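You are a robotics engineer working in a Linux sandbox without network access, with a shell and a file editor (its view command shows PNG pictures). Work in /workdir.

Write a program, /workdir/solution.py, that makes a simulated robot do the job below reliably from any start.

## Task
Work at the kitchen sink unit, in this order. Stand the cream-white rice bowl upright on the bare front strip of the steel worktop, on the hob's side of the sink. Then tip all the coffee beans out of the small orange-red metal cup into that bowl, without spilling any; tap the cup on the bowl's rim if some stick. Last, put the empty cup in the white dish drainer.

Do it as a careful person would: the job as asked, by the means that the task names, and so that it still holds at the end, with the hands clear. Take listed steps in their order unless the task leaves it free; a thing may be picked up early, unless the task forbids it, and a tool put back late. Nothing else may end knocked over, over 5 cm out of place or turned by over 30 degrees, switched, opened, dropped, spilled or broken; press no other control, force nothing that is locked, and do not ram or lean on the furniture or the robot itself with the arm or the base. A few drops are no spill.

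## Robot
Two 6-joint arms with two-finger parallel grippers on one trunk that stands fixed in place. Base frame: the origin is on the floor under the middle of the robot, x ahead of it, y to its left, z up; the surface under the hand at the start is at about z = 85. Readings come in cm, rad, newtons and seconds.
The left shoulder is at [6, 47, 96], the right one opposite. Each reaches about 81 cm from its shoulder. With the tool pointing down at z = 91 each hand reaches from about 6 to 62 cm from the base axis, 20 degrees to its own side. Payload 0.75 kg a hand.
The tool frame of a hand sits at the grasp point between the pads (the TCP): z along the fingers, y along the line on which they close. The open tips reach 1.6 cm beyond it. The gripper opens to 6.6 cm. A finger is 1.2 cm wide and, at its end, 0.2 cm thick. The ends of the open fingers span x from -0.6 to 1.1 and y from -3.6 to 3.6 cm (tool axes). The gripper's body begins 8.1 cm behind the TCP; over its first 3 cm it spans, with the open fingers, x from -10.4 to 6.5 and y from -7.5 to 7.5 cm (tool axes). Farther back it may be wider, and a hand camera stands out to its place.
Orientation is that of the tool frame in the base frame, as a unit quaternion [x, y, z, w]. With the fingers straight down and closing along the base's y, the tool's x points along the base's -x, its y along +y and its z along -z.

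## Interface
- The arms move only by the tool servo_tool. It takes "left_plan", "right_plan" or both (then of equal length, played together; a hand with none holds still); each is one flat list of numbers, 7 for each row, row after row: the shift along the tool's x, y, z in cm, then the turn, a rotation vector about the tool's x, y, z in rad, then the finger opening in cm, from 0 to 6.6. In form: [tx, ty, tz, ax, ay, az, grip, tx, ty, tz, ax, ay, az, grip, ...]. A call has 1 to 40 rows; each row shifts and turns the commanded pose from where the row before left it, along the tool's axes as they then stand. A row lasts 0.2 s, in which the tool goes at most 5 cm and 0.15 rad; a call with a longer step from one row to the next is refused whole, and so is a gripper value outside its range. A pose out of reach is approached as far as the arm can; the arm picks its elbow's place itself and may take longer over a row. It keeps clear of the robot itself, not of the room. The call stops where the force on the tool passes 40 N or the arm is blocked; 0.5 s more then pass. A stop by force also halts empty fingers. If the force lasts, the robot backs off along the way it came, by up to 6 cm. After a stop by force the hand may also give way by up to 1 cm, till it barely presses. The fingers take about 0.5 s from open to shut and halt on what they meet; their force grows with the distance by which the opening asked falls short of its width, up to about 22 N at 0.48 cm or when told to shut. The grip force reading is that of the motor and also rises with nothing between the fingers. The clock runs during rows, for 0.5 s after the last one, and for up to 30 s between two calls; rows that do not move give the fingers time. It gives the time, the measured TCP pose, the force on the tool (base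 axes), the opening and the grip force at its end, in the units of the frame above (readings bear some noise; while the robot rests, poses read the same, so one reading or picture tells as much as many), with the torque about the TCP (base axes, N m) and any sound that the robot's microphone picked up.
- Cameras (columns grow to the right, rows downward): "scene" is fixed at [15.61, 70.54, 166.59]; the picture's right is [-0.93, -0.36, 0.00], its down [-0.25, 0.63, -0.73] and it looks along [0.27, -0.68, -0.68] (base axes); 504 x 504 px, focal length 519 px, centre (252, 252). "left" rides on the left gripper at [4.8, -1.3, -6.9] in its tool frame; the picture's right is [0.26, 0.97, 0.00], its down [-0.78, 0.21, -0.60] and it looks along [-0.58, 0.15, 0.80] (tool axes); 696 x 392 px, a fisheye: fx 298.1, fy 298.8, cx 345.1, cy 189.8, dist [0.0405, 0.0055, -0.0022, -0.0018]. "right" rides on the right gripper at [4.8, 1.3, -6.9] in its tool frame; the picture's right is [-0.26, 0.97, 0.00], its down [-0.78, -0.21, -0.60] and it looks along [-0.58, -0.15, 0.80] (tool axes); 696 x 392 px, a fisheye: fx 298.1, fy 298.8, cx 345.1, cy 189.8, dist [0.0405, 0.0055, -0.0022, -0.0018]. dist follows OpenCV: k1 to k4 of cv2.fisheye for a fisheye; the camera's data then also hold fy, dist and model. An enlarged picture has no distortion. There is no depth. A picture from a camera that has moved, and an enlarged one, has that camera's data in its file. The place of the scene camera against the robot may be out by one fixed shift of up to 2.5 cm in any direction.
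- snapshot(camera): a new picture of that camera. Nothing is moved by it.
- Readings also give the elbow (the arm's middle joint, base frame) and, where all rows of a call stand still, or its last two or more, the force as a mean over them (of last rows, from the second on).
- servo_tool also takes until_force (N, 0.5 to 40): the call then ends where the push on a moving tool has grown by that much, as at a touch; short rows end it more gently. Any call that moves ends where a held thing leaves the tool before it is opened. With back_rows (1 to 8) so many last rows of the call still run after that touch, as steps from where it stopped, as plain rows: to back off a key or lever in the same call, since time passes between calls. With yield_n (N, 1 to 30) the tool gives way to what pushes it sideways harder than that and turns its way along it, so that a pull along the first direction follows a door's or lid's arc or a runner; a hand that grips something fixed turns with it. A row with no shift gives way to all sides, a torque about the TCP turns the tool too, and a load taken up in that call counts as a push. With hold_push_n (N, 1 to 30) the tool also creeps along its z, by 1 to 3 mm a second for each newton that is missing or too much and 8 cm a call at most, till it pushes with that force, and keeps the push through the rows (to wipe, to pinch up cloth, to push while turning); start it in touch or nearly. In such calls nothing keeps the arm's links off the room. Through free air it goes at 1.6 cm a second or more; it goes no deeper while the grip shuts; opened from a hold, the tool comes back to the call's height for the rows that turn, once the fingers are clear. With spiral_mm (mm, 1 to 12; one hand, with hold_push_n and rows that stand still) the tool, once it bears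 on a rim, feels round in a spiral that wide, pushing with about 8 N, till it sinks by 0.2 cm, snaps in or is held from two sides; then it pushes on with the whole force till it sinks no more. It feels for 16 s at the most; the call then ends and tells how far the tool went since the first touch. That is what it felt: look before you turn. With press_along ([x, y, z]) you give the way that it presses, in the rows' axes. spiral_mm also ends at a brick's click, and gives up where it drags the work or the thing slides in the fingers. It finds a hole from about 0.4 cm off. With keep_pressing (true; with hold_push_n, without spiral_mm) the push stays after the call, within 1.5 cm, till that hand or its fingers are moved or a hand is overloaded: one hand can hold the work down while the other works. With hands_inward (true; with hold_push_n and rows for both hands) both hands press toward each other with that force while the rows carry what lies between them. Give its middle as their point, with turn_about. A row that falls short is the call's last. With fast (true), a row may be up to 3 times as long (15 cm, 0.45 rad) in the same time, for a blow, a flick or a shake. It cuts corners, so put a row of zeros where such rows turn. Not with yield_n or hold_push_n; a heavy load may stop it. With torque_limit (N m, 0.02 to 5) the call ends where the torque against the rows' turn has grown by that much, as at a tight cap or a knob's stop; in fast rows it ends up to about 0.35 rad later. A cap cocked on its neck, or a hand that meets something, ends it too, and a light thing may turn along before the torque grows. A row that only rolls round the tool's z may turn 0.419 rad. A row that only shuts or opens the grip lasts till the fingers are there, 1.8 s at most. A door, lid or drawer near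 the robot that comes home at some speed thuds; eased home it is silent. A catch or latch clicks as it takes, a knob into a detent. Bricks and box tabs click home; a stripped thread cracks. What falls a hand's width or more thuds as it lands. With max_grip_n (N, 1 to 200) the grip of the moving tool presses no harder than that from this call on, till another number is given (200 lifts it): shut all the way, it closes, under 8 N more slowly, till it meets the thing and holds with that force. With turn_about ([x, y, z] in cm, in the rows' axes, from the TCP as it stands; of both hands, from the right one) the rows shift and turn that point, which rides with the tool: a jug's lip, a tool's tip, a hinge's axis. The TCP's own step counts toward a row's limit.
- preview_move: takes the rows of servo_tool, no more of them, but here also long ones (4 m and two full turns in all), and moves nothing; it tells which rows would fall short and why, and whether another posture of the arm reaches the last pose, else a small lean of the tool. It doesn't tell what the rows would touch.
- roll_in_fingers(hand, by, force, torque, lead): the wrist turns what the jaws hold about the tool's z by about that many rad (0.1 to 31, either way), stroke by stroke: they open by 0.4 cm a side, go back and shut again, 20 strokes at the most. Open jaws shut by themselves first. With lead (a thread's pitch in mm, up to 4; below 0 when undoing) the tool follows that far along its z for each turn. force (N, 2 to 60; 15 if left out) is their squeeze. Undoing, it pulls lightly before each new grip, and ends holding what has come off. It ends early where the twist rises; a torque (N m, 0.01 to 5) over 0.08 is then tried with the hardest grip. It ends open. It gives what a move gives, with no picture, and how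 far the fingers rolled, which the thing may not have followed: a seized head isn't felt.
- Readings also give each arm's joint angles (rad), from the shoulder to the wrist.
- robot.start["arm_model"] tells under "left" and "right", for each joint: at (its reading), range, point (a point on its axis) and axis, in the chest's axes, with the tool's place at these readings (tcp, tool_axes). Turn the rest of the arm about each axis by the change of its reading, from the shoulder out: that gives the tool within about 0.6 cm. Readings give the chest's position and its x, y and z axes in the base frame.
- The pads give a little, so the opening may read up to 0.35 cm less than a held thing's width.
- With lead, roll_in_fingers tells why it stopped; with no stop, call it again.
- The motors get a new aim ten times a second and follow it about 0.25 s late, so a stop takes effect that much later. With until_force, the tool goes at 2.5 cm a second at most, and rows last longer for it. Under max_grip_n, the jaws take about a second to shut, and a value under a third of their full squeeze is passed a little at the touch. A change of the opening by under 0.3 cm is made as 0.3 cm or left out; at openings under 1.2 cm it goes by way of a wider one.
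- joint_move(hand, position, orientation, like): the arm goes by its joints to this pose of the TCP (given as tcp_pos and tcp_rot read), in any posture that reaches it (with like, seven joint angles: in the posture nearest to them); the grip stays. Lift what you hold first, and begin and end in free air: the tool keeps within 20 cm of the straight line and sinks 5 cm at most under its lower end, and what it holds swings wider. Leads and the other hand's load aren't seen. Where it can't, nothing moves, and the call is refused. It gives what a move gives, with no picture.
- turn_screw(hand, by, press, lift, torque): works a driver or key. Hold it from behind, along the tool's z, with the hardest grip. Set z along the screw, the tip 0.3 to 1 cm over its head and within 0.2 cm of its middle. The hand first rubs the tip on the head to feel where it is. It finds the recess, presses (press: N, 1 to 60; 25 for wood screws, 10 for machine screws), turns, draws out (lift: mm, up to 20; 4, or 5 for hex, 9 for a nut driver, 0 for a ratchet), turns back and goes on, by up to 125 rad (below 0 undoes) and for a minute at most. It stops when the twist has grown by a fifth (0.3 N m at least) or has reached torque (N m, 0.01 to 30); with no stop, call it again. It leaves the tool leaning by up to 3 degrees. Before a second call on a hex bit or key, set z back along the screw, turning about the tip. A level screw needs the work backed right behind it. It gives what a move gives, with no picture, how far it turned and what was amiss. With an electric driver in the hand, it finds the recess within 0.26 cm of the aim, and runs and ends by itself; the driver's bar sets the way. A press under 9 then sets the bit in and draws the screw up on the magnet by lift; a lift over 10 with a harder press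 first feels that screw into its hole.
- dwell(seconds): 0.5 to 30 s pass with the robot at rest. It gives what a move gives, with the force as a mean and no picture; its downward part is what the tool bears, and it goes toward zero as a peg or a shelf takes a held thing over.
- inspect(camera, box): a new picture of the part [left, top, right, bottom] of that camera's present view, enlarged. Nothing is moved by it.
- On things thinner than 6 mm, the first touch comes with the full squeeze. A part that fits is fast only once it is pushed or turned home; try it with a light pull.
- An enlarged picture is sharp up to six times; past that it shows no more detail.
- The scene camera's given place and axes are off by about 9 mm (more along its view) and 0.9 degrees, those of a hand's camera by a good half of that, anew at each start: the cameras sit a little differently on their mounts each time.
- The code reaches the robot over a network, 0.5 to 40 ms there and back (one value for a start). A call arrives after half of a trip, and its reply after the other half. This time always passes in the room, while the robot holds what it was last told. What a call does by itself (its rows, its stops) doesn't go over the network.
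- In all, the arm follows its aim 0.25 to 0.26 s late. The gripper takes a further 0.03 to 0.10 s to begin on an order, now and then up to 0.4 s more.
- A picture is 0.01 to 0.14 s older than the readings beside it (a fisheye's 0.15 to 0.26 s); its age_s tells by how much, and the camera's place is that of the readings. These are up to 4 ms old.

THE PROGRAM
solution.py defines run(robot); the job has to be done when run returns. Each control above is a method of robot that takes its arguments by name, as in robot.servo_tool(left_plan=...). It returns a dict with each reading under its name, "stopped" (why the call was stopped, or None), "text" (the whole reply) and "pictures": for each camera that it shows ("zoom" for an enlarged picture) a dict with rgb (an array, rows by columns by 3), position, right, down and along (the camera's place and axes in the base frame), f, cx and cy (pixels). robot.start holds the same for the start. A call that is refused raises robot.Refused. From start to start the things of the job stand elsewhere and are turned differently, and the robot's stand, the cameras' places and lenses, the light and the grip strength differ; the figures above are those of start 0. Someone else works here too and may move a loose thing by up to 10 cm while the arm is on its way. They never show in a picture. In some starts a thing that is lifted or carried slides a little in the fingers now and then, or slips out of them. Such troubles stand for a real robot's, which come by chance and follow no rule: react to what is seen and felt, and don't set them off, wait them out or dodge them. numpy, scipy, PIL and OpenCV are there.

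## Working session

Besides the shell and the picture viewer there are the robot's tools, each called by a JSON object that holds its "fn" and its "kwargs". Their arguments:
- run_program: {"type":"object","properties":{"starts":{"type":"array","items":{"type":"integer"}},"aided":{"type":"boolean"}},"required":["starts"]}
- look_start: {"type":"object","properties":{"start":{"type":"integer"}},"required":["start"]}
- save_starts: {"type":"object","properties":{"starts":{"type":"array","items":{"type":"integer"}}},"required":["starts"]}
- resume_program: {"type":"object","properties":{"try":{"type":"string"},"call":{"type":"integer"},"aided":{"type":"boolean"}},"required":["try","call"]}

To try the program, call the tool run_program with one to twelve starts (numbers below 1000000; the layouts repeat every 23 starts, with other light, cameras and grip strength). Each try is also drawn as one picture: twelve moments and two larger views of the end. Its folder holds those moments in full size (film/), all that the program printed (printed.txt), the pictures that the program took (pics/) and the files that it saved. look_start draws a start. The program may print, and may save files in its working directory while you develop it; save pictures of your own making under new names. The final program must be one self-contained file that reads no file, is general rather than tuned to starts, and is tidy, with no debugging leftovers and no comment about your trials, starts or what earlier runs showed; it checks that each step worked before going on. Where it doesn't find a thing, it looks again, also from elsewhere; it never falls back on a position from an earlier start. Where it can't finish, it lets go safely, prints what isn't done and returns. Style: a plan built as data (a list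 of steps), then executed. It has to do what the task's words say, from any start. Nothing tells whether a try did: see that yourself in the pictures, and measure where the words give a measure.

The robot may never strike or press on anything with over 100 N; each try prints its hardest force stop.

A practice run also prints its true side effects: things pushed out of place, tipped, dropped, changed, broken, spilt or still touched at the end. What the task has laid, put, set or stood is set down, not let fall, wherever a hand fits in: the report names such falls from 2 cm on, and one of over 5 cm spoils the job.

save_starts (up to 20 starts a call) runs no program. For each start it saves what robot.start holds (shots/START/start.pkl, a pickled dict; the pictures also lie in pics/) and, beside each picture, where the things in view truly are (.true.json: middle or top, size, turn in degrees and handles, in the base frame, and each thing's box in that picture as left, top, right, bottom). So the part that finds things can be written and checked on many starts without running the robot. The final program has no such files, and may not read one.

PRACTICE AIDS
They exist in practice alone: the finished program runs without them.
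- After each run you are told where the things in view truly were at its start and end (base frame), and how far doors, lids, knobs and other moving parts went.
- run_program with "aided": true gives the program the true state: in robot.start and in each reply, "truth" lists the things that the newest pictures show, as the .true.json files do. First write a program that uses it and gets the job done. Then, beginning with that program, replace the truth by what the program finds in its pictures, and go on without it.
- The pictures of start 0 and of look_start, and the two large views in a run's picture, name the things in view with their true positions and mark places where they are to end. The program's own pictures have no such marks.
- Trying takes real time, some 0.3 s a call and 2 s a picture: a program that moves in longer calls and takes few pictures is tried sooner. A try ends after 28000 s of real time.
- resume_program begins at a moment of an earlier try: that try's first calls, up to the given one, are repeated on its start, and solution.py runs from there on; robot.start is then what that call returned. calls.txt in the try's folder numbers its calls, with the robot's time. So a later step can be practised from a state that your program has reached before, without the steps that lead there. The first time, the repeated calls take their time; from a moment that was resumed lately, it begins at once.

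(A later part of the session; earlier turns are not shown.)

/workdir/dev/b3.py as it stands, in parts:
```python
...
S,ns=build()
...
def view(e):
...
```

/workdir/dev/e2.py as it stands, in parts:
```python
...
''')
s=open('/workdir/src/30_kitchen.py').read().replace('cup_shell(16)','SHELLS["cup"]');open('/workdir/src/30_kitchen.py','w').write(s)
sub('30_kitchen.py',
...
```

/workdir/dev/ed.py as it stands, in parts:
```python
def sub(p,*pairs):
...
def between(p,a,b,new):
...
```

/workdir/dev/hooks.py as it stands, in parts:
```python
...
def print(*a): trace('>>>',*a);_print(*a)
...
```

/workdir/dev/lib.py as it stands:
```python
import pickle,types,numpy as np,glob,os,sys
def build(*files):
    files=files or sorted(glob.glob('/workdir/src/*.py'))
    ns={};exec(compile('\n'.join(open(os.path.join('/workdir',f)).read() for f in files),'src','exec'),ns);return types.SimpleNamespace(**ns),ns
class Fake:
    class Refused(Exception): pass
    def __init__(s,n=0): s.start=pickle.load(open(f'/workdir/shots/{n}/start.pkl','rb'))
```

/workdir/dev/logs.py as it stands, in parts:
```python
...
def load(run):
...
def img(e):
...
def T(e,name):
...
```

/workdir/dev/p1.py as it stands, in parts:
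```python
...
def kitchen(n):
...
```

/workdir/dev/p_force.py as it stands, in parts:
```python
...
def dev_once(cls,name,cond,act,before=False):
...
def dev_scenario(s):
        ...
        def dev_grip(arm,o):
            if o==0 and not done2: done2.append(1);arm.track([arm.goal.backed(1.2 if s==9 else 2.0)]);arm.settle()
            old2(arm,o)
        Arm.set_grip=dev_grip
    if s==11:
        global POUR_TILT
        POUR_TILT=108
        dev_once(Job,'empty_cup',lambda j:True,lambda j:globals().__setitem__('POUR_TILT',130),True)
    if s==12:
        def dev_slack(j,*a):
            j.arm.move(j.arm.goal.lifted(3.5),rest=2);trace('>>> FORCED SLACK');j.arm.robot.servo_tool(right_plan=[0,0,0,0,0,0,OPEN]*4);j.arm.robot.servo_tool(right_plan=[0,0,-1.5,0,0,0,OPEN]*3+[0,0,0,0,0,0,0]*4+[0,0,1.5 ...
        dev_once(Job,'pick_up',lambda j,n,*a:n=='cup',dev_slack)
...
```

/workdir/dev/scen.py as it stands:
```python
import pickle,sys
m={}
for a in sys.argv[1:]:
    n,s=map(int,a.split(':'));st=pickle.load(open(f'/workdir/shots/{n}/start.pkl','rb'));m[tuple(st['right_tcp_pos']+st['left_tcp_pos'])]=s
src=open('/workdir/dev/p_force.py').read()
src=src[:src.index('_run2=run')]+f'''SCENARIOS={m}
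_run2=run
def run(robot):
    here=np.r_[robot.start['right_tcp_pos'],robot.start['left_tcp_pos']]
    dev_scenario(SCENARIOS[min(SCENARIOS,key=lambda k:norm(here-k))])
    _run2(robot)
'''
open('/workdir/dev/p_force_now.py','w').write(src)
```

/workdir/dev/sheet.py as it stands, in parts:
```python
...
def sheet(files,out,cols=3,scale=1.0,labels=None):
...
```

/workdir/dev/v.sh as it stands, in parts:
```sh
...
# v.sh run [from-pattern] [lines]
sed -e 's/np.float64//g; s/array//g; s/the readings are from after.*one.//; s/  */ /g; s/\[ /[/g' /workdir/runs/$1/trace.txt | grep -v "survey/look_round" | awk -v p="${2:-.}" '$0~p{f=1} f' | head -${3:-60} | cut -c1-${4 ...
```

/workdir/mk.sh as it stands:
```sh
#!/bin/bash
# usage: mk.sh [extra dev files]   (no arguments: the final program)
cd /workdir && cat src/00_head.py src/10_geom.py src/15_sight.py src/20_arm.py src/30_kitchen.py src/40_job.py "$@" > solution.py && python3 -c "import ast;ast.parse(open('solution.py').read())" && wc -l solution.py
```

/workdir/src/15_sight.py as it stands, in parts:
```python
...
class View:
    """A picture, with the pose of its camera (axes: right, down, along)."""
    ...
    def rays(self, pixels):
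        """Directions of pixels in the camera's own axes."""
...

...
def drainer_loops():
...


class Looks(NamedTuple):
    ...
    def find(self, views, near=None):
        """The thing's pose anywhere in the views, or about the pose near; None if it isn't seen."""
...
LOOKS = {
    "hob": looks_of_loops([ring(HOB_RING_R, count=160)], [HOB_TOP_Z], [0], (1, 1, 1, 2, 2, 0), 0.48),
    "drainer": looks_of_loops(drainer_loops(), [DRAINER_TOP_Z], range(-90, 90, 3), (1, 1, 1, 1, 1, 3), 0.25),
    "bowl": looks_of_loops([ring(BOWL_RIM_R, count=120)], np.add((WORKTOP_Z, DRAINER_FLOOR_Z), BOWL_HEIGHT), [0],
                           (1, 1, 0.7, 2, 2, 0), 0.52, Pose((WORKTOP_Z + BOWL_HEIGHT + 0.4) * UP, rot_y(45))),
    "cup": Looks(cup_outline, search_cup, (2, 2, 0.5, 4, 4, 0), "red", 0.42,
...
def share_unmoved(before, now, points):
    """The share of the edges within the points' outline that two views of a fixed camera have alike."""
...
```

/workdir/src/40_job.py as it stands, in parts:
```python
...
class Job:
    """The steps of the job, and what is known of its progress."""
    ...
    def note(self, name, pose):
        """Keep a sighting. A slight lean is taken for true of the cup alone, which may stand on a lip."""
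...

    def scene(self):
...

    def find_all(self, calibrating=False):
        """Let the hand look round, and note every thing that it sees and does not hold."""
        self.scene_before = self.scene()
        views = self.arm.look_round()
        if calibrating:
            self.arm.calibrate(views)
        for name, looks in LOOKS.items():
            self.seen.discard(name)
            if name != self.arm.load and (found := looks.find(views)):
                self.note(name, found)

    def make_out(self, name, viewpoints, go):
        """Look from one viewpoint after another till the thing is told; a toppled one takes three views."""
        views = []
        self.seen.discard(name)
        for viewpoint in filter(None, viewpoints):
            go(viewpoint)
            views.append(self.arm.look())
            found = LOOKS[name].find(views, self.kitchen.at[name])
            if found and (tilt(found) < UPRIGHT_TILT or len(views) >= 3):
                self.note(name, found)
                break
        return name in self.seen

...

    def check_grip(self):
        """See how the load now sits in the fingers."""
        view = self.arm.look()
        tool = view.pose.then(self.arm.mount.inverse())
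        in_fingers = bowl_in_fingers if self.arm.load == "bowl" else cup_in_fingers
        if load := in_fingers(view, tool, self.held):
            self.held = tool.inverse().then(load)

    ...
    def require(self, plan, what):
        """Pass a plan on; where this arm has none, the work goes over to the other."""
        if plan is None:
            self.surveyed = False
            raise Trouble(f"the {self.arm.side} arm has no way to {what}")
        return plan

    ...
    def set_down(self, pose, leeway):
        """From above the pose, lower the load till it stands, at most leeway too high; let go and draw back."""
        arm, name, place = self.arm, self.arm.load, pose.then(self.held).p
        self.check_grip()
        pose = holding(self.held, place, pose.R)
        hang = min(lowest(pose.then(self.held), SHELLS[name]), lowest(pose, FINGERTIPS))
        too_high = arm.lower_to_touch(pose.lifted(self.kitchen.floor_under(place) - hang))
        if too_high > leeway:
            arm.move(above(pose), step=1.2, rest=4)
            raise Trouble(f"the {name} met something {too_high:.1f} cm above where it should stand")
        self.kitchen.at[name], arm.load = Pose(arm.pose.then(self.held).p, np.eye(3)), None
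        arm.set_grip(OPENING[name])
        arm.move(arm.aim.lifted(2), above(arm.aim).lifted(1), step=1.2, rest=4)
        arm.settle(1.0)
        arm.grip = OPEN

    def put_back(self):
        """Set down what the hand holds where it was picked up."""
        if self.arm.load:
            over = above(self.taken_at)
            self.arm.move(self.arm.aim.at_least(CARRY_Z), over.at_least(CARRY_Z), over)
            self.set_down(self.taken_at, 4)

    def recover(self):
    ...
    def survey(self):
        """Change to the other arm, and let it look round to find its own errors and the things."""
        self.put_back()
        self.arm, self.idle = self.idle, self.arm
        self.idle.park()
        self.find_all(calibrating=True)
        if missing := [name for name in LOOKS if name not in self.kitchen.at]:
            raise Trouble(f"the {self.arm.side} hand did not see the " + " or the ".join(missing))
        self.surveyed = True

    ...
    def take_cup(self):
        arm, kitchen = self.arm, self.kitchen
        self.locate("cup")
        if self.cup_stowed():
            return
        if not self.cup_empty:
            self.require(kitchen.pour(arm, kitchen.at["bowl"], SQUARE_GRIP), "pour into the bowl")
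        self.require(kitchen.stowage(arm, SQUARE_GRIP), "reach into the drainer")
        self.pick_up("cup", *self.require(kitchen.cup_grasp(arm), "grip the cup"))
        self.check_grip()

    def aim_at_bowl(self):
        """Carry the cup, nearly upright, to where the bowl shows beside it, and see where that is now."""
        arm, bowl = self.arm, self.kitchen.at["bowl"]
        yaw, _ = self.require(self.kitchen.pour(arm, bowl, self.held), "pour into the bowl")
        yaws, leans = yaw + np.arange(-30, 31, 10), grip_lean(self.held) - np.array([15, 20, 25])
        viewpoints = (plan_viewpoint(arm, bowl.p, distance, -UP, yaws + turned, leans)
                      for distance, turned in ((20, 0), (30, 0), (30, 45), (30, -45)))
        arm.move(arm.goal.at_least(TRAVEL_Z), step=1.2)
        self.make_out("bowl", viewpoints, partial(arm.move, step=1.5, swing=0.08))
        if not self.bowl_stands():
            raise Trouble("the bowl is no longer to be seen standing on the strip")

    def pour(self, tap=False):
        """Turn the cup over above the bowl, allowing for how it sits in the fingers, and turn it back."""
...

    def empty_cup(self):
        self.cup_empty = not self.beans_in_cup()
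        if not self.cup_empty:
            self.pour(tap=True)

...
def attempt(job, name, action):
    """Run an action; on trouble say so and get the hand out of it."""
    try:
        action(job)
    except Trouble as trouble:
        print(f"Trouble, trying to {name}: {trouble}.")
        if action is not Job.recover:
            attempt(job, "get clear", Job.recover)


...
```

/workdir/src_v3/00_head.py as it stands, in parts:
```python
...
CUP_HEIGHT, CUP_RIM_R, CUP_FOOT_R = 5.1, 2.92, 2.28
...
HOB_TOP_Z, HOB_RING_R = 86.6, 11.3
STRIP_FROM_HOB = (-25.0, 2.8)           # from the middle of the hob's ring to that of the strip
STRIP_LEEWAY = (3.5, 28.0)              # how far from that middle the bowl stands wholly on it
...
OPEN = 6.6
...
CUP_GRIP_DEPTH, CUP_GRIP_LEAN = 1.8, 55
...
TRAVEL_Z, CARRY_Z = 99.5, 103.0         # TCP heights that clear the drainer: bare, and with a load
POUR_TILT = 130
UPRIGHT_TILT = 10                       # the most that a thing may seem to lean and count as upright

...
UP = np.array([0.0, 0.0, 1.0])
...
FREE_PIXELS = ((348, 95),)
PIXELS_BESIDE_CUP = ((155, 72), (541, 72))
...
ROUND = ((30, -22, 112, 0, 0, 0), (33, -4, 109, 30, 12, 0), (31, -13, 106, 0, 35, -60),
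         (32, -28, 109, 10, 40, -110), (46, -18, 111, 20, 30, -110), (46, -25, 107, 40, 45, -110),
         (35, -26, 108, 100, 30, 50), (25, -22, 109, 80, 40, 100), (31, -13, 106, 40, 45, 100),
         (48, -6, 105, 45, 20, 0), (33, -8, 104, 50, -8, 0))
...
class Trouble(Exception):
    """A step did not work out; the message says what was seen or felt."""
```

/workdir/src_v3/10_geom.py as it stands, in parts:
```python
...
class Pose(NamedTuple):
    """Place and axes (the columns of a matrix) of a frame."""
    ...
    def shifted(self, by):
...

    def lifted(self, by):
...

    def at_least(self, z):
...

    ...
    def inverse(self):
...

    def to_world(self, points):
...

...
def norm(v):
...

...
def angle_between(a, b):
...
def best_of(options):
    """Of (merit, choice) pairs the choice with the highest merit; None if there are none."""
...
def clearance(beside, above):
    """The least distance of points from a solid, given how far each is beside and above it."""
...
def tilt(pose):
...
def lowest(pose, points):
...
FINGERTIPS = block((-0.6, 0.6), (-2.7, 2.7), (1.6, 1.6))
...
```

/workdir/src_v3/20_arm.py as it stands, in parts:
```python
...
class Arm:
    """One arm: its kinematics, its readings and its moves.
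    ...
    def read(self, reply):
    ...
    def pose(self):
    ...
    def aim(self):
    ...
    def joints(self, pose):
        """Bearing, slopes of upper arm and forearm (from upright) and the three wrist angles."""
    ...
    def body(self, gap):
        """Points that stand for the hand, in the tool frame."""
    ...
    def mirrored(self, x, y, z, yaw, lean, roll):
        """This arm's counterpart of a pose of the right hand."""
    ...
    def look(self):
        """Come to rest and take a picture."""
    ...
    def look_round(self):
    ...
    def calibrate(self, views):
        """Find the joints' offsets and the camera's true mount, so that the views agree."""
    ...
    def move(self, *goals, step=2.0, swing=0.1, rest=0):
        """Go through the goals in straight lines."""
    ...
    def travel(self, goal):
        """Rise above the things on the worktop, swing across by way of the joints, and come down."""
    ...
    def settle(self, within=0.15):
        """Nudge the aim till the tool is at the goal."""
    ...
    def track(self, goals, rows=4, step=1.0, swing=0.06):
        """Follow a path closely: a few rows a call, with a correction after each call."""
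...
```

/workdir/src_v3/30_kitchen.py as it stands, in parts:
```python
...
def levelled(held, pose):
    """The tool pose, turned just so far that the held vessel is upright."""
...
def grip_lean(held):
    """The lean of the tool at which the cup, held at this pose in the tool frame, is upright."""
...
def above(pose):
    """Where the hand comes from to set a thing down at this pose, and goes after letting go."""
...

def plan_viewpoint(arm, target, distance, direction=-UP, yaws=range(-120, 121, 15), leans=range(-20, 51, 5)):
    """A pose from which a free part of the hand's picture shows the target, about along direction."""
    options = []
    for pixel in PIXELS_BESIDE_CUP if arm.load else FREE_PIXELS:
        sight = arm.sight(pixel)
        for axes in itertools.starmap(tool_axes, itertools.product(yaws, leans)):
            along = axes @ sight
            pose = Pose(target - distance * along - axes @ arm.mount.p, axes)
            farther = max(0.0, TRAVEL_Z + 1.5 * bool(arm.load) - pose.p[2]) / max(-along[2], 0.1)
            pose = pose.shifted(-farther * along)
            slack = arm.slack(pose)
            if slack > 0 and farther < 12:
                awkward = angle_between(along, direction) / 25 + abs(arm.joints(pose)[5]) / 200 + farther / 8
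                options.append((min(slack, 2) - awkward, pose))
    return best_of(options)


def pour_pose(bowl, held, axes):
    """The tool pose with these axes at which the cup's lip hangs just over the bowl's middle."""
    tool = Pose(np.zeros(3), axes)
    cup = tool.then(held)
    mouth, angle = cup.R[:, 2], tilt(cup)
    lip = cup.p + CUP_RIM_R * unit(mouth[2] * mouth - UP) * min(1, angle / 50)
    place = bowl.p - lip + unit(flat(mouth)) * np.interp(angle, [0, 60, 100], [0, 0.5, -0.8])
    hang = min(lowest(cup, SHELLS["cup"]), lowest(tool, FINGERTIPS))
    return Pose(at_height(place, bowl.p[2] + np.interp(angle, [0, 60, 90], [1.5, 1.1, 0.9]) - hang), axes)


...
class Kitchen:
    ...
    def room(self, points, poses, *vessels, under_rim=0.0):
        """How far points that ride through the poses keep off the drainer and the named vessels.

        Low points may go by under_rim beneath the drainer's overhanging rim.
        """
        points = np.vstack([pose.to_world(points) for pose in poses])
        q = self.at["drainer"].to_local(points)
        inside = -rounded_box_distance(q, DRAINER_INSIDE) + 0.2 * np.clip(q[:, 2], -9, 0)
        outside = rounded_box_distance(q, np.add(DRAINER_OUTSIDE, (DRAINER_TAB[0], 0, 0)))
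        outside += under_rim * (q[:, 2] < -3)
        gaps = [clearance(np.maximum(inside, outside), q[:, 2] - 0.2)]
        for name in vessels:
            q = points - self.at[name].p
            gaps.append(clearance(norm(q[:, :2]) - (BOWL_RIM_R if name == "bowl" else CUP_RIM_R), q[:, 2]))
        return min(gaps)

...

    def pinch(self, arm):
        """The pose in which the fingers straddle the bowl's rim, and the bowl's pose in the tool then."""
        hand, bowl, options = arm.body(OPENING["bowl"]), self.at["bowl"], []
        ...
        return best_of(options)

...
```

```bash
cd /workdir/dev && python3 - <<'E'
from logs import *
L=load('/workdir/runs/020_start14');last=None
for k,e in enumerate(L):
    s=[(n,t.get('centre') or t.get('top'),t.get('yaw') or t.get('turn')) for n,t in e['truth'].items() if 'drainer' in n or 'tap' in n]
    if s!=last: print(k,e['tag'],e['cam'],s);last=s
print(L[5]['truth'])
E
```

```text
0 survey/find_all/scene scene [('dish drainer', [54.7, -2.3, 90.1], 8.0), ('kitchen tap spout', [58.8, 29.3, 97.7], None)]
10 survey/find_all/look_round right [('dish drainer', [54.7, -2.3, 90.1], 8.0), ('kitchen tap spout', [58.8, 29.3, 97.7], None), ('kitchen tap lever', [70.7, 31.0, 103.6], None)]
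17 take_bowl/pick_up right [('dish drainer', [54.7, -2.3, 90.1], 8.0), ('kitchen tap spout', [58.8, 29.3, 97.7], None), ('kitchen tap lever', [70.7, 31.0, 103.6], None), ('kitchen tap heat collar', [74.2, 31.5, 100.4], None)]
26 survey/find_all/look_round left [('dish drainer', [54.7, -2.3, 90.1], 8.0), ('kitchen tap spout', [58.7, 29.5, 97.7], None), ('kitchen tap lever', [70.7, 31.0, 103.6], None), ('kitchen tap heat collar', [74.2, 31.5, 100.4], None)]
27 survey/find_all/look_round left [('dish drainer', [54.7, -2.3, 90.1], 8.0), ('kitchen tap spout', [58.7, 29.6, 97.7], None), ('kitchen tap lever', [70.7, 31.0, 103.6], None), ('kitchen tap heat collar', [74.2, 31.5, 100.4], None)]
48 take_bowl/check_grip right [('dish drainer', [53.9, -3.7, 90.1], 9.0), ('kitchen tap spout', [58.7, 29.6, 97.7], None), ('kitchen tap lever', [70.7, 31.0, 103.6], None), ('kitchen tap heat collar', [74.2, 31.5, 100.4], None)]
89 stow_cup/locate/make_out right [('dish drainer', [53.9, -3.4, 90.1], 10.0), ('kitchen tap spout', [58.7, 29.6, 97.7], None), ('kitchen tap lever', [70.7, 31.0, 103.6], None), ('kitchen tap heat collar', [74.2, 31.5, 100.4], None)]
{'rice bowl': {'name': 'rice bowl', 'centre': [51.0, -2.1, 89.0], 'size': [11.6, 11.6, 5.9], 'yaw': 0.0, 'tilt': 1, 'foot_top_z': [85.9, 92.1]}, 'steel worktop': {'name': 'steel worktop', 'top': [32.0, -33.0, 85.0], 'size': [11.6, 72.0], 'yaw': 0.0}, 'coffee bean cup': {'name': 'coffee bean cup', 'centre': [27.8, -5.9, 87.7], 'size': [6.0, 5.7, 5.0], 'yaw': -127.0, 'tilt': 5, 'foot_top_z': [84.9, 90.5]}, 'dish drainer': {'name': 'dish drainer', 'centre': [54.7, -2.3, 90.1], 'size': [37.4, 25.0, 8.9], 'yaw': 8.0, 'tilt': 1, 'foot_top_z': [85.4, 94.9]}, 'induction hob lower button': {'name': 'induction hob lower button', 'centre': [41.7,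 -38.2, 86.6], 'handles': [[41.7, -38.2, 86.7]], 'moves': 'slides', 'axis': [0.0, 0.0, -1.0], 'now': -0.0, 'shut_open': [0.0, 0.2]}, 'kitchen tap spout': {'name': 'kitchen tap spout', 'centre': [58.8, 29.3, 97.7], 'handles': [[54.8, 28.8, 100.0]], 'moves': 'turns', 'axis': [0.0, 0.0, 1.0], 'pivot': [74.2, 31.5, 85.0], 'now': 0.0, 'shut_open': [-35.0, 35.0]}, 'induction hob higher button': {'name': 'induction hob higher button', 'centre': [41.7, -42.2, 86.6], 'handles': [[41.7, -42.2, 86.7]], 'moves': 'slides', 'axis': [0.0, 0.0, -1.0], 'now': -0.0, 'shut_open': [0.0, 0.2]}, 'induction hob power button': {'name': 'induction hob power button', 'centre': [41.7, -47.2, 86.6], 'handles': [[41.7, -47.2, 86.7]], 'moves': 'slides', 'axis': [0.0, 0.0, -1.0], 'now': -0.0, 'shut_open': [0.0, 0.2]}, 'drip tub': {'name': 'drip tub', 'centre': [54.7, -2.3, 89.6], 'size': [33.5, 26.5, 8.6], 'yaw': 8.0, 'tilt': 1, 'foot_top_z': [85.0, 94.2]}}
```

```bash
cd /workdir/dev && python3 - <<'E'
from logs import *
L=load('/workdir/runs/020_start14')
ks=[0,20,24,25,26,27,28,47,48]
for k in range(18,50): print(k,L[k]['tag'],L[k]['cam'],np.round(L[k]['arms'].get(L[k]['cam'],{'pose':[0]})['pose'][0],1),T(L[k],'spout').get('now'),T(L[k],'drainer').get('centre'),T(L[k],'rice bowl').get('centre'))
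sheet([cv2.resize(img(L[k]),(696,392)) if k not in(0,20) else cv2.copyMakeBorder(img(L[k])[:392],0,0,0,192,0) for k in ks],'/tmp/s.png',3,0.8,['%d %s'%(k,L[k]['tag']) for k in ks])
E
```

```text
18 take_bowl/locate/make_out right [39.8  5.2 98.1] 0.0 [54.7, -2.3, 90.1] [46.8, -5.6, 89.0]
19 take_bowl/drainer_stayed/scene scene 0 0.0 [54.7, -2.3, 90.1] [46.8, -5.6, 89.0]
20 survey/find_all/scene scene 0 0.0 [54.7, -2.3, 90.1] [46.8, -5.6, 89.0]
21 survey/find_all/look_round left [ 29.7  22.2 111.5] 0.0 [54.7, -2.3, 90.1] [46.8, -5.6, 89.0]
22 survey/find_all/look_round left [ 32.6   4.3 108.2] 0.0 [54.7, -2.3, 90.1] [46.8, -5.6, 89.0]
23 survey/find_all/look_round left [ 30.9  12.6 104.5] 0.0 [54.7, -2.3, 90.1] [46.8, -5.6, 89.0]
24 survey/find_all/look_round left [ 32.   27.7 108.3] 0.0 [54.7, -2.3, 90.1] [46.8, -5.6, 89.0]
25 survey/find_all/look_round left [ 45.5  17.9 110.7] 0.0 [54.7, -2.3, 90.1] [46.8, -5.6, 89.0]
26 survey/find_all/look_round left [ 45.9  24.5 105.6] -0.8 [54.7, -2.3, 90.1] [46.8, -5.6, 89.0]
27 survey/find_all/look_round left [ 35.   25.9 107. ] -0.8 [54.7, -2.3, 90.1] [46.8, -5.6, 89.0]
28 survey/find_all/look_round left [ 25.1  22.  108.3] -0.8 [54.7, -2.3, 90.1] [46.8, -5.6, 89.0]
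29 survey/find_all/look_round left [ 30.7  13.4 105.6] -0.8 [54.7, -2.3, 90.1] [46.8, -5.6, 89.0]
30 survey/find_all/look_round left [ 47.7   5.8 104.4] -0.8 [54.7, -2.3, 90.1] [46.8, -5.6, 89.0]
31 survey/find_all/look_round left [ 33.    7.6 101.9] -0.8 [54.7, -2.3, 90.1] [46.8, -5.6, 89.0]
32 take_bowl/locate/make_out left [ 42.3  -1.6 101.1] -0.8 [54.7, -2.3, 90.1] [46.8, -5.6, 89.0]
33 survey/find_all/scene scene 0 -0.8 [54.7, -2.3, 90.1] [46.8, -5.6, 89.0]
34 survey/find_all/look_round right [ 29.8 -22.2 112.3] -0.8 [54.7, -2.3, 90.1] [46.8, -5.6, 89.0]
35 survey/find_all/look_round right [ 32.9  -4.1 109.5] -0.8 [54.7, -2.3, 90.1] [46.8, -5.6, 89.0]
36 survey/find_all/look_round right [ 31.1 -12.9 105.5] -0.8 [54.7, -2.3, 90.1] [46.8, -5.6, 89.0]
37 survey/find_all/look_round right [ 31.9 -27.9 108.9] -0.8 [54.7, -2.3, 90.1] [46.8, -5.6, 89.0]
38 survey/find_all/look_round right [ 45.6 -18.3 111.5] -0.8 [54.7, -2.3, 90.1] [46.8, -5.6, 89.0]
39 survey/find_all/look_round right [ 46.1 -25.  106.5] -0.8 [54.7, -2.3, 90.1] [46.8, -5.6, 89.0]
40 survey/find_all/look_round right [ 34.9 -26.2 107.8] -0.8 [54.7, -2.3, 90.1] [46.8, -5.6, 89.0]
41 survey/find_all/look_round right [ 25.1 -22.  108.9] -0.8 [54.7, -2.3, 90.1] [46.8, -5.6, 89.0]
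42 survey/find_all/look_round right [ 30.8 -13.2 106.5] -0.8 [54.7, -2.3, 90.1] [46.8, -5.6, 89.0]
43 survey/find_all/look_round right [ 47.8  -5.9 105.6] -0.8 [54.7, -2.3, 90.1] [46.8, -5.6, 89.0]
44 survey/find_all/look_round right [ 33.3  -7.6 103.1] -0.8 [54.7, -2.3, 90.1] [46.8, -5.6, 89.0]
45 take_bowl/locate/make_out right [ 46.   -8.3 102.6] -0.8 [54.7, -2.3, 90.1] [46.8, -5.6, 89.0]
46 take_bowl/pick_up right [ 43.5 -12.6  98.2] -0.8 [54.7, -2.3, 90.1] [46.8, -5.6, 89.0]
47 take_bowl/pick_up right [ 44.  -11.8  96.2] -0.8 [54.7, -2.3, 90.1] [46.8, -5.6, 89.0]
48 take_bowl/check_grip right [ 43.9 -11.9 103. ] -0.8 [53.9, -3.7, 90.1] [46.2, -7.8, 101.9]
49 stand_bowl/set_down/check_grip right [ 25.5 -30.5 101.3] -0.8 [53.9, -3.7, 90.1] [30.4, -32.6, 100.4]
```

View /tmp/s.png

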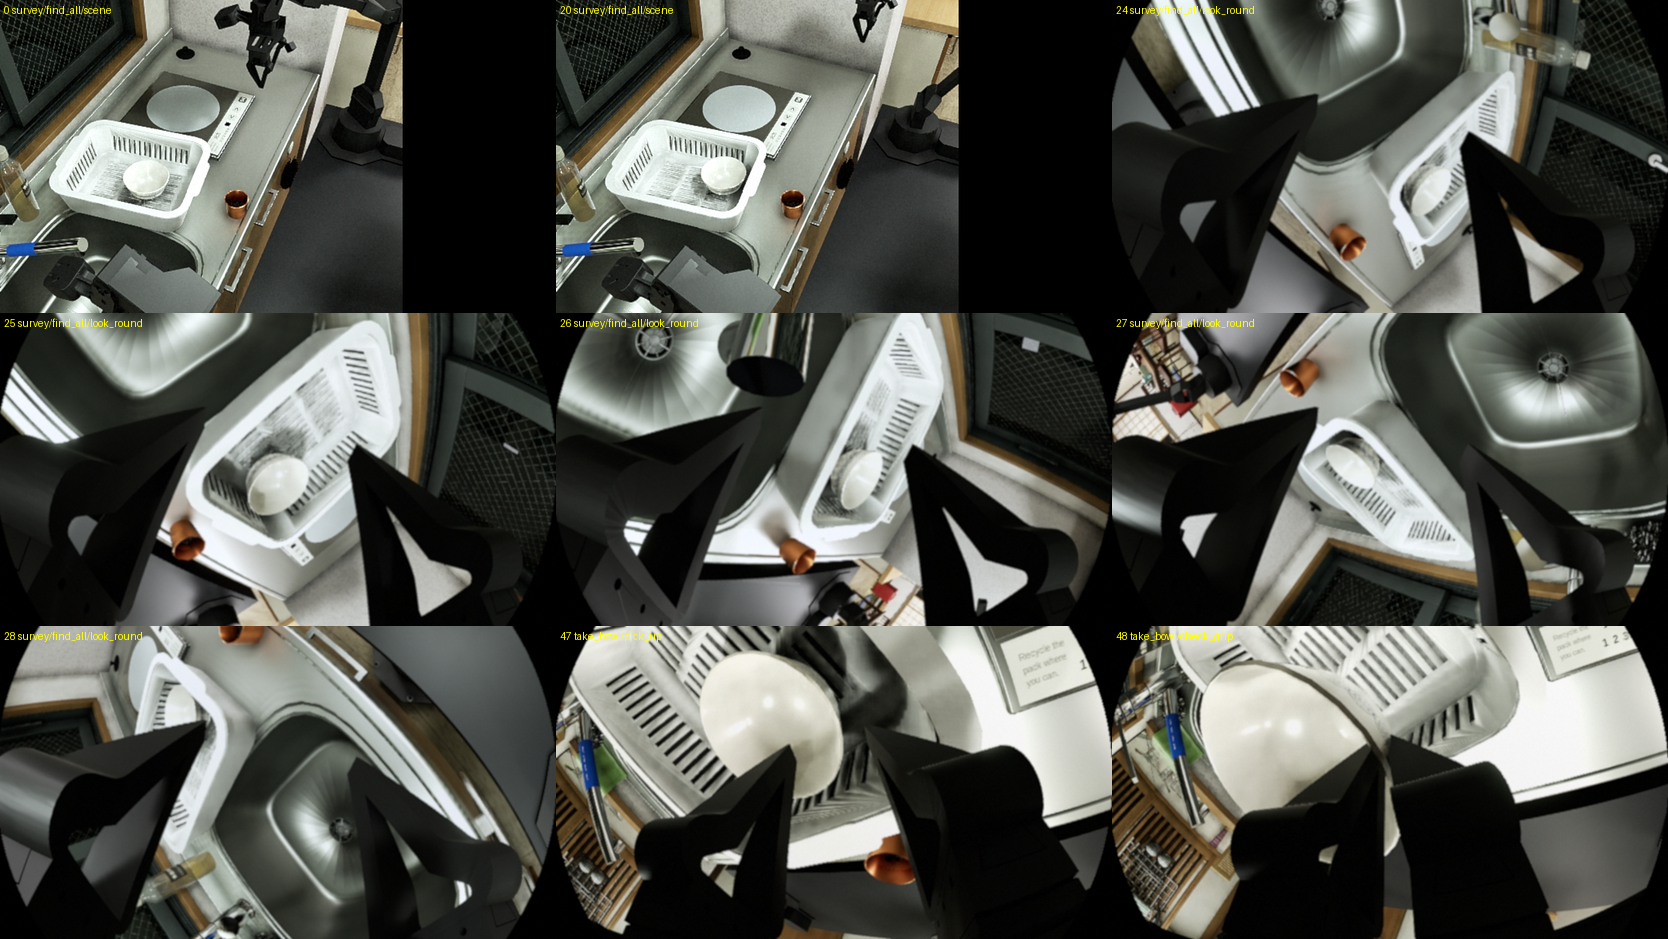

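```bash
cd /workdir && sed -e 's/np.float64//g; s/array//g; s/the readings are from after.*one.//; s/  */ /g; s/\[ /[/g' runs/020_start14/trace.txt | awk '/PIC 45/{f=1} f' | grep -v "PLAN pour" | head -42 | cut -c1-170; cd dev; python3 - <<'E'
from b3 import *
L=load('/workdir/runs/020_start14')
e=L[26];e['arms']=L[32]['arms'];v=view(e)
s=S.View(dict(L[20]['pic'],rgb=img(L[20])))
def ray(v,p): return v.pose.p,v.pose.R@v.rays(np.array([p],float))[0]
a,da=ray(v,((765-556)/0.8,(375-313)/0.8));b,db=ray(s,(82/0.8,245/0.8))
t=np.linalg.lstsq(np.c_[da,-db],b-a,rcond=None)[0];print(a+t[0]*da,b+t[1]*db,t)
E
```

```text
149 PIC 45 take_bowl/locate/make_out
 fit [46.2 -5.25 91.93] tilt 0 shift [-0.05 0. -0.07] support [0.97]
 fit [46.2 -5.25 91.93] tilt 0 shift [0.03 0.08 0.09] support [0.97]
 NOTE bowl [46.2 -5.25 91.93] tilt 0 true [46.8, -5.6, 89.0]
 PLAN cup_grasp right 0.1s [(([27.29, -5.62, 88.3 ]), '33/52')]
 PLAN stowage right 1.2s (([57.28, -2.79, 89.4 ]), '0/55')
 PLAN cup_grasp left 0.1s [(([27.29, -5.62, 88.3 ]), '-41/50')]
 PLAN stowage left 1.1s (([56.22, -5.97, 89.4 ]), '-30/55')
 PLAN bowl_move right 0.3s [(([44.37, -10.27, 91.08]), '70/19'), (([26.67, -31.01, 90.05]), '-20/23')]
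150 r 252.7 take_bowl/pick_up/travel/move p [44.01 -11.98 98.9 ] -goal [0.54 0.74 0.26] F [18. 14. 3.] gap 6.59 B [46.8, -5.6, 89.0] 1 C [27.8, -5.9, 87.7] 5
151 r 254.4 take_bowl/pick_up/travel/move p [43.57 -12.57 98.15] -goal [0.09 0.15 -0.49] F [14. 12. 4.] gap 6.59 B [46.8, -5.6, 89.0] 1 C [27.8, -5.9, 87.7] 5
152 r 255.7 take_bowl/pick_up/track p [43.5 -12.61 98.14] -goal [0.02 0.11 -0.5 ] F [10. 9. -1.] gap 3.51 B [46.8, -5.6, 89.0] 1 C [27.8, -5.9, 87.7] 5
153 r 256.6 take_bowl/pick_up p [43.49 -12.62 98.15] -goal [0.01 0.1 -0.49] F [11. 8. -1.] gap 3.51 B [46.8, -5.6, 89.0] 1 C [27.8, -5.9, 87.7] 5
154 PIC 46 take_bowl/pick_up
 fit [46.19 -5.39 91.88] tilt 1 shift [-0.01 -0.15 -0.05] support [0.87]
155 r 257.6 take_bowl/pick_up/track p [43.7 -12.37 97.96] -goal [0.04 -0.13 1.05] F [8. 6. 5.] gap 3.51 B [46.8, -5.6, 89.0] 1 C [27.8, -5.9, 87.7] 5
156 r 258.5 take_bowl/pick_up/track p [43.94 -11.87 96.24] -goal [0.08 -0.1 1.08] F [1. 0. 6.] gap 3.51 B [46.8, -5.6, 89.0] 1 C [27.8, -5.9, 87.7] 5
157 r 259.5 take_bowl/pick_up p [43.98 -11.84 96.16] -goal [0.12 -0.07 1. ] F [2. 1. 6.] gap 3.51 B [46.8, -5.6, 89.0] 1 C [27.8, -5.9, 87.7] 5
158 PIC 47 take_bowl/pick_up
 fit [46.19 -5.37 91.84] tilt 2 shift [-0. 0.02 -0.04] support [0.82]
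159 r 260.5 take_bowl/pick_up/track p [44.08 -11.35 94.17] -goal [0.05 -0.05 0.45] F [3. 1. 7.] gap 3.51 B [46.8, -5.6, 89.0] 1 C [27.8, -5.9, 87.7] 5
160 r 261.4 take_bowl/pick_up/track p [44.18 -10.73 92.79] -goal [-0.01 0.11 0.5 ] F [3. 3. 10.] gap 3.47 B [46.8, -5.6, 89.0] 1 C [27.8, -5.9, 87.7] 5
161 r 262.4 take_bowl/pick_up/track p [44.46 -10.07 92.12] -goal [0.11 0.3 1.27] F [4. 1. 21.] gap 3.43 B [46.8, -5.6, 89.0] 1 C [27.8, -5.9, 87.7] 5
162 r 263.3 take_bowl/pick_up/settle p [44.27 -10.13 90.54] -goal [-0.08 0.24 -0.31] F [5. 5. 12.] gap 3.39 B [46.3, -6.6, 88.9] 1 C [27.8, -5.9, 87.7] 5
163 r 264.2 take_bowl/pick_up/settle p [44.21 -10.24 90.41] -goal [-0.14 0.13 -0.44] F [2. 5. 7.] gap 3.39 B [46.2, -6.7, 88.9] 1 C [27.8, -5.9, 87.7] 5
164 r 265.1 take_bowl/pick_up/settle p [44.16 -10.47 90.33] -goal [-0.19 -0.1 -0.52] F [-2. 2. 4.] gap 3.43 B [46.1, -7.0, 88.9] 1 C [27.8, -5.9, 87.7] 5
165 r 266.1 take_bowl/pick_up/settle p [44.05 -10.68 90.33] -goal [-0.31 -0.3 -0.52] F [-14. -10. -2.] gap 3.47 B [46.1, -7.1, 89.0] 1 C [27.8, -5.9, 87.7] 5
166 r 267.6 take_bowl/pick_up/set_grip p [44.24 -10.86 90.28] -goal [-0.12 -0.48 -0.57] F [-12. -9. -1.] gap 0.23 B [46.6, -6.9, 89.0] 2 C [27.8, -5.9, 87.7] 5
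167 r 269.7 take_bowl/pick_up/move p [44.09 -10.54 92.36] -goal [-0.27 -0.16 -1.49] F [-4. -3. -9.] gap 0.23 B [46.4, -6.6, 90.9] 3 C [27.8, -5.9, 87.7] 5
168 r 272.2 take_bowl/move p [43.71 -11.92 101.06] -goal [-0.09 -0.02 -1.94] F [-0. 0. -10.] gap 0.23 B [46.1, -7.9, 99.9] 4 C [27.8, -5.9, 87.7] 5
169 r 273.4 take_bowl/settle p [43.83 -11.87 102.95] -goal [0.04 0.03 -0.05] F [-2. 0. -10.] gap 0.23 B [46.2, -7.8, 101.8] 4 C [27.8, -5.9, 87.7] 5
170 r 274.3 take_bowl/check_grip p [43.86 -11.87 103. ] -goal [0.07 0.03 -0. ] F [0. 1. -10.] gap 0.23 B [46.2, -7.8, 101.9] 4 C [27.8, -5.9, 87.7] 5
171 PIC 48 take_bowl/check_grip
 fit [44.02 -12.05 103.27] tilt 153 shift [0.13 -0.25 0.26] support [0.99]
 fit [43.65 -11.89 102.8 ] tilt 171 shift [-0.24 -0.09 -0.21] support [0.49]
 fit [44.04 -11.99 103.21] tilt 153 shift [0.06 -0.48 0.95] support [0.99]
 fit [43.66 -11.49 102.1 ] tilt 172 shift [-0.32 0.02 -0.17] support [0.54]
 fit [44.16 -11.38 101.74] tilt 158 shift [0.09 -0.14 0.22] support [0.44]
 fit [43.6 -11.16 101.6 ] tilt 172 shift [-0.46 0.07 0.08] support [0.54]
 fit [44.03 -10.85 100.54] tilt 158 shift [-0.12 0.1 -0.24] support [0.46]
 fit [44.34 -11.04 100.78] tilt 171 shift [0.19 -0.09 0.01] support [0.44]
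 HELD bowl [0.17 -5.27 0.51] lean 18 tilt 4 mid [45.71 -6.93 101.55] true [46.2, -7.8, 101.9] 4
[ 45.97  31.06 110.49] [ 46.24  29.8  111.25] [ 0.13 82.18]
```

```bash
cd /workdir/dev && python3 - <<'E'
from ed import *
sub('00_head.py','''STRIP_FROM_HOB =''','''SPOUT_FROM_HOB = (-13.5, 64.0, 24.5)    # from the middle of the hob's ring to the top of the tap's tip
STRIP_FROM_HOB =''',
'''POUR_TILT = 130
''','''OVER_SINK_Z = 117.0                     # the TCP height that clears the tap
POUR_TILT = 130
''')
sub('20_arm.py','''        views = []
        for stop in ROUND:
            self.travel(self.mirrored(*stop))
''','''        views = []
        for stop in itertools.starmap(self.mirrored, ROUND):
            self.travel(stop.at_least(OVER_SINK_Z) if stop.p[0] > 40 and stop.p[1] > 10 else stop)
''')
s=open('/workdir/src/30_kitchen.py').read()
i=s.index('def plan_viewpoint');j=s.index('def pour_pose');s=s[:i]+s[j:]
open('/workdir/src/30_kitchen.py','w').write(s)
sub('30_kitchen.py','keep off the drainer and the named vessels.','keep off the tap, the drainer and the named vessels.',
'''        gaps = [clearance(np.maximum(inside, outside), q[:, 2] - 0.2)]
''','''        gaps = [clearance(np.maximum(inside, outside), q[:, 2] - 0.2)]
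        q = points - self.at["hob"].p - SPOUT_FROM_HOB
        gaps.append(clearance(np.maximum(-q[:, 0], np.abs(q[:, 1]) - 5), q[:, 2]))
''',
'''    def pinch(self, arm):''','''    def viewpoint(self, arm, target, distance, direction=-UP, yaws=range(-120, 121, 15), leans=range(-20, 51, 5)):
        """A pose from which a free part of the hand's picture shows the target, about along direction."""
        hand, options = arm.body(OPEN), []
        for pixel in PIXELS_BESIDE_CUP if arm.load else FREE_PIXELS:
            sight = arm.sight(pixel)
            for axes in itertools.starmap(tool_axes, itertools.product(yaws, leans)):
                along = axes @ sight
                pose = Pose(target - distance * along - axes @ arm.mount.p, axes)
                farther = max(0.0, TRAVEL_Z + 1.5 * bool(arm.load) - pose.p[2]) / max(-along[2], 0.1)
                pose = pose.shifted(-farther * along)
                slack = arm.slack(pose)
                if slack > 0 and farther < 12 and self.room(hand, [pose]) > 1:
                    awkward = angle_between(along, direction) / 25 + abs(arm.joints(pose)[5]) / 200 + farther / 8
                    options.append((min(slack, 2) - awkward, pose))
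        return best_of(options)

    def pinch(self, arm):''')
between('40_job.py','    def find_all(','    def check_grip(','''    def find_round(self, *names, calibrating=False):
        """Let the hand look round, and seek the things about where they last were, else anywhere."""
        if "drainer" in names:
            self.scene_before = self.scene()
        views = self.arm.look_round()
        if calibrating:
            self.arm.calibrate(views)
        for name in names:
            self.seen.discard(name)
            last = self.kitchen.at.get(name)
            if found := (last and LOOKS[name].find(views, last)) or LOOKS[name].find(views):
                self.note(name, found)

    def make_out(self, name, viewpoints, go):
        """Look from one viewpoint after another till the thing is told; a moved one takes three views."""
        last, views = self.kitchen.at[name], []
        self.seen.discard(name)
        for viewpoint in filter(None, viewpoints):
            go(viewpoint)
            views.append(self.arm.look())
            found = LOOKS[name].find(views, last)
            if found and (len(views) >= 3 or tilt(found) < UPRIGHT_TILT and norm(found.p - last.p) < 2.5):
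                self.note(name, found)
                break
        return name in self.seen

    def locate(self, name):
        """Find the bowl or the cup afresh: from above, else from the sides, else from all round."""
        ways = (20, (0, 0, -1)), (30, (0, 0.6, -1)), (30, (0, -0.6, -1)), (30, (0.8, 0, -1))
        viewpoints = (self.kitchen.viewpoint(self.arm, self.kitchen.at[name].p, distance, np.array(direction))
                      for distance, direction in ways)
        if not self.make_out(name, viewpoints, self.arm.travel):
            self.find_round(name)
        self.require(name in self.seen, f"see the {name}")

    def drainer_stayed(self):
        """Whether the scene camera shows the drainer as before; if not, it is found afresh."""
        outline = self.kitchen.at["drainer"].to_world(drainer_loops()[0])
        if share_unmoved(self.scene_before, self.scene(), outline) > 0.25:
            return True
        self.find_round("drainer")
        self.require("drainer" in self.seen, "see the drainer")
        return False

''')
sub('40_job.py','        if plan is None:\n            self.surveyed','        if not plan:\n            self.surveyed',
'self.find_all(calibrating=True)','self.find_round(*LOOKS, calibrating=True)',
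'plan_viewpoint(arm, bowl.p,','self.kitchen.viewpoint(arm, bowl.p,',
'lowest(pose, FINGERTIPS))\n        too_high','lowest(pose, arm.body(OPEN)))\n        too_high',
'''        """Set down what the hand holds where it was picked up."""
        if self.arm.load:
            over = above(self.taken_at)
            self.arm.move(self.arm.aim.at_least(CARRY_Z), over.at_least(CARRY_Z), over)
            self.set_down(self.taken_at, 4)
''','''        """Set down what the hand holds where it was picked up; if it has swung, with the hand steeper."""
        if self.arm.load:
            level = levelled(self.held, self.taken_at)
            steeper = level.R[2, 2] < self.taken_at.R[2, 2] and self.arm.slack(level, above(level)) > 0
            pose = level if steeper else self.taken_at
            self.arm.move(self.arm.aim.at_least(CARRY_Z), above(pose).at_least(CARRY_Z), above(pose))
            self.set_down(pose, 4)

    def check_cup_hold(self):
        """Set the cup back down, to be gripped anew, if it has swung or slid far in the fingers."""
        self.check_grip()
        if abs(grip_lean(self.held) - CUP_GRIP_LEAN) > 20 or self.held.inverse().p[2] < 1.5 - CUP_HEIGHT:
            self.put_back()
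            raise Trouble("the cup has shifted too far in the fingers")
''',
'''        self.check_grip()
        bowl = self.kitchen.at["bowl"]
        style = self.kitchen.pour(arm, bowl, self.held)
        if not style or abs(grip_lean(self.held) - CUP_GRIP_LEAN) > 20:
''','''        self.check_cup_hold()
        bowl = self.kitchen.at["bowl"]
        style = self.kitchen.pour(arm, bowl, self.held)
        if not style:
''',
'''    def empty_cup(self):
''','''    def empty_cup(self):
        self.check_cup_hold()
''',
'''        if not self.cup_empty:
            self.require(kitchen.pour''','''        if not self.poured and tilt(kitchen.at["cup"]) > 45:
            raise Trouble("the cup has fallen over with the beans in it")
        if not self.cup_empty:
            self.require(kitchen.pour''',
'''    except Trouble as trouble:
        print(''','''    except (Trouble, ValueError, cv2.error) as trouble:
        print(''')
E
cd .. && grep -n "find_all\|plan_viewpoint" src/*.py; ./mk.sh dev/hooks.py; sed -n 1,30p dev/p3.py
```

```text
1394 solution.py
from lib import *
S,ns=build()
for dx,dy in ((0,0),(-5,0),(0,-10),(-5,-10)):
    k=S.Kitchen();arm=S.Arm(Fake(),'right')
    k.at['drainer']=S.Pose(np.array([59.7+dx,2.7+dy,94.6]),S.rot_z(8));k.at['bowl']=S.Pose(np.array([37.5+dx,-30+dy,90.9]),np.eye(3))
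    print(dx,dy)
    for x in np.arange(43,30,-2.):
        row=''
        for y in np.arange(20,-23,-2.):
            k.at['cup']=S.Pose(np.array([x+dx,y+dy,90.1]),np.eye(3))
            row+='#' if k.room(S.SHELLS['cup'],[k.at['cup']],under_rim=2.5)<0 else '.' if k.cup_grasp(arm) else 'X'
        print(x,row)
```

```bash
cd /workdir && python3 - <<'E'
import json,glob
for n in range(23):
    t=json.load(open(glob.glob(f'shots/{n}/pics/*scene.true.json')[0]))
    t=t if isinstance(t,list) else t.get('things') or list(t.values())[0]
    g=lambda k:next((x.get('centre') for x in t if k in x['name']),None)
    print(n,'drainer',g('drainer'),'bowl',g('rice bowl'),'cup',g('bean cup'))
E
python3 - <<'E'
p='/workdir/dev/p_force.py';s=open(p).read()
s=s.replace("    if s==12:","""    if s==13: dev_once(Job,'survey',lambda j:True,lambda j:setattr(j,'surveyed',False))
    if s==14:
        def dev_low(j,*a): j.arm.track([j.arm.goal.lifted(-1.0)]);j.arm.settle()
        old3=Arm.set_grip;done3=[]
        def dev_grip3(arm,o):
            if o==0:
                done3.append(1)
                if len(done3)==2: arm.track([arm.goal.lifted(-1.3)]);arm.settle()
            old3(arm,o)
        Arm.set_grip=dev_grip3
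        old4=Job.check_cup_hold;done4=[]
        def dev_hold(j):
            done4.append(1)
            if len(done4) in (1,3): globals()['CUP_GRIP_LEAN']=100;
            try: old4(j)
            finally: globals()['CUP_GRIP_LEAN']=55
        Job.check_cup_hold=dev_hold
    if s==12:""")
open(p,'w').write(s)
E
```

```text
0 drainer [59.7, 2.7, 90.1] bowl [56.0, 2.9, 89.0] cup [33.0, -12.7, 87.5]
1 drainer [54.7, 2.7, 90.1] bowl [51.0, 2.9, 89.0] cup [27.3, 0.9, 87.7]
2 drainer [54.7, -7.3, 90.1] bowl [51.0, -7.1, 89.0] cup [28.2, -4.4, 87.5]
3 drainer [59.7, 2.7, 90.1] bowl [56.0, 2.9, 89.0] cup [33.8, -0.7, 87.5]
4 drainer [59.7, -2.3, 90.1] bowl [56.0, -2.1, 89.0] cup [33.6, -4.1, 87.5]
5 drainer [54.7, -2.3, 90.1] bowl [51.0, -2.1, 89.0] cup [27.0, -13.0, 87.7]
6 drainer [59.7, -7.3, 90.1] bowl [56.0, -7.1, 89.0] cup [32.7, -1.5, 87.7]
7 drainer [54.7, -2.3, 90.1] bowl [51.0, -2.1, 89.0] cup [26.9, -8.2, 87.8]
8 drainer [59.7, 2.7, 90.1] bowl [56.0, 2.9, 89.0] cup [32.6, -16.5, 87.7]
9 drainer [59.7, -2.3, 90.1] bowl [56.0, -2.1, 89.0] cup [31.6, -4.0, 87.8]
10 drainer [54.7, 2.7, 90.1] bowl [51.0, 2.9, 89.0] cup [29.3, 6.6, 87.5]
11 drainer [59.7, 2.7, 90.1] bowl [56.0, 2.9, 89.0] cup [31.7, -5.5, 87.8]
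12 drainer [54.7, 2.7, 90.1] bowl [51.0, 2.9, 89.0] cup [28.1, -7.5, 87.5]
13 drainer [54.7, 17.7, 90.1] bowl [51.0, 17.9, 89.0] cup [27.2, 19.8, 87.7]
14 drainer [54.7, -2.3, 90.1] bowl [51.0, -2.1, 89.0] cup [27.8, -5.9, 87.7]
15 drainer [54.7, -2.3, 90.1] bowl [51.0, -2.1, 89.0] cup [26.9, -13.9, 87.8]
16 drainer [54.7, -2.3, 90.1] bowl [51.0, -2.1, 89.0] cup [28.1, -14.6, 87.5]
17 drainer [54.7, 2.7, 90.1] bowl [51.0, 2.9, 89.0] cup [28.7, 1.8, 87.5]
18 drainer [54.7, -7.3, 90.1] bowl [51.0, -7.1, 89.0] cup [27.2, -4.7, 87.7]
19 drainer [54.7, -2.3, 90.1] bowl [51.0, -2.1, 89.0] cup [26.8, -18.7, 87.8]
20 drainer [54.7, -7.3, 90.1] bowl [51.0, -7.1, 89.0] cup [27.4, -17.2, 87.7]
21 drainer [54.7, -2.3, 90.1] bowl [51.0, -2.1, 89.0] cup [29.1, -14.4, 87.5]
22 drainer [59.7, 2.7, 90.1] bowl [56.0, 2.9, 89.0] cup [33.7, -15.5, 87.5]
```

```bash
cd /workdir && python3 dev/scen.py 2:13 14:1 13:1 16:12 6:6 12:4 19:14 10:8 && ./mk.sh dev/hooks.py dev/p_force_now.py
```

```text
1469 solution.py
```

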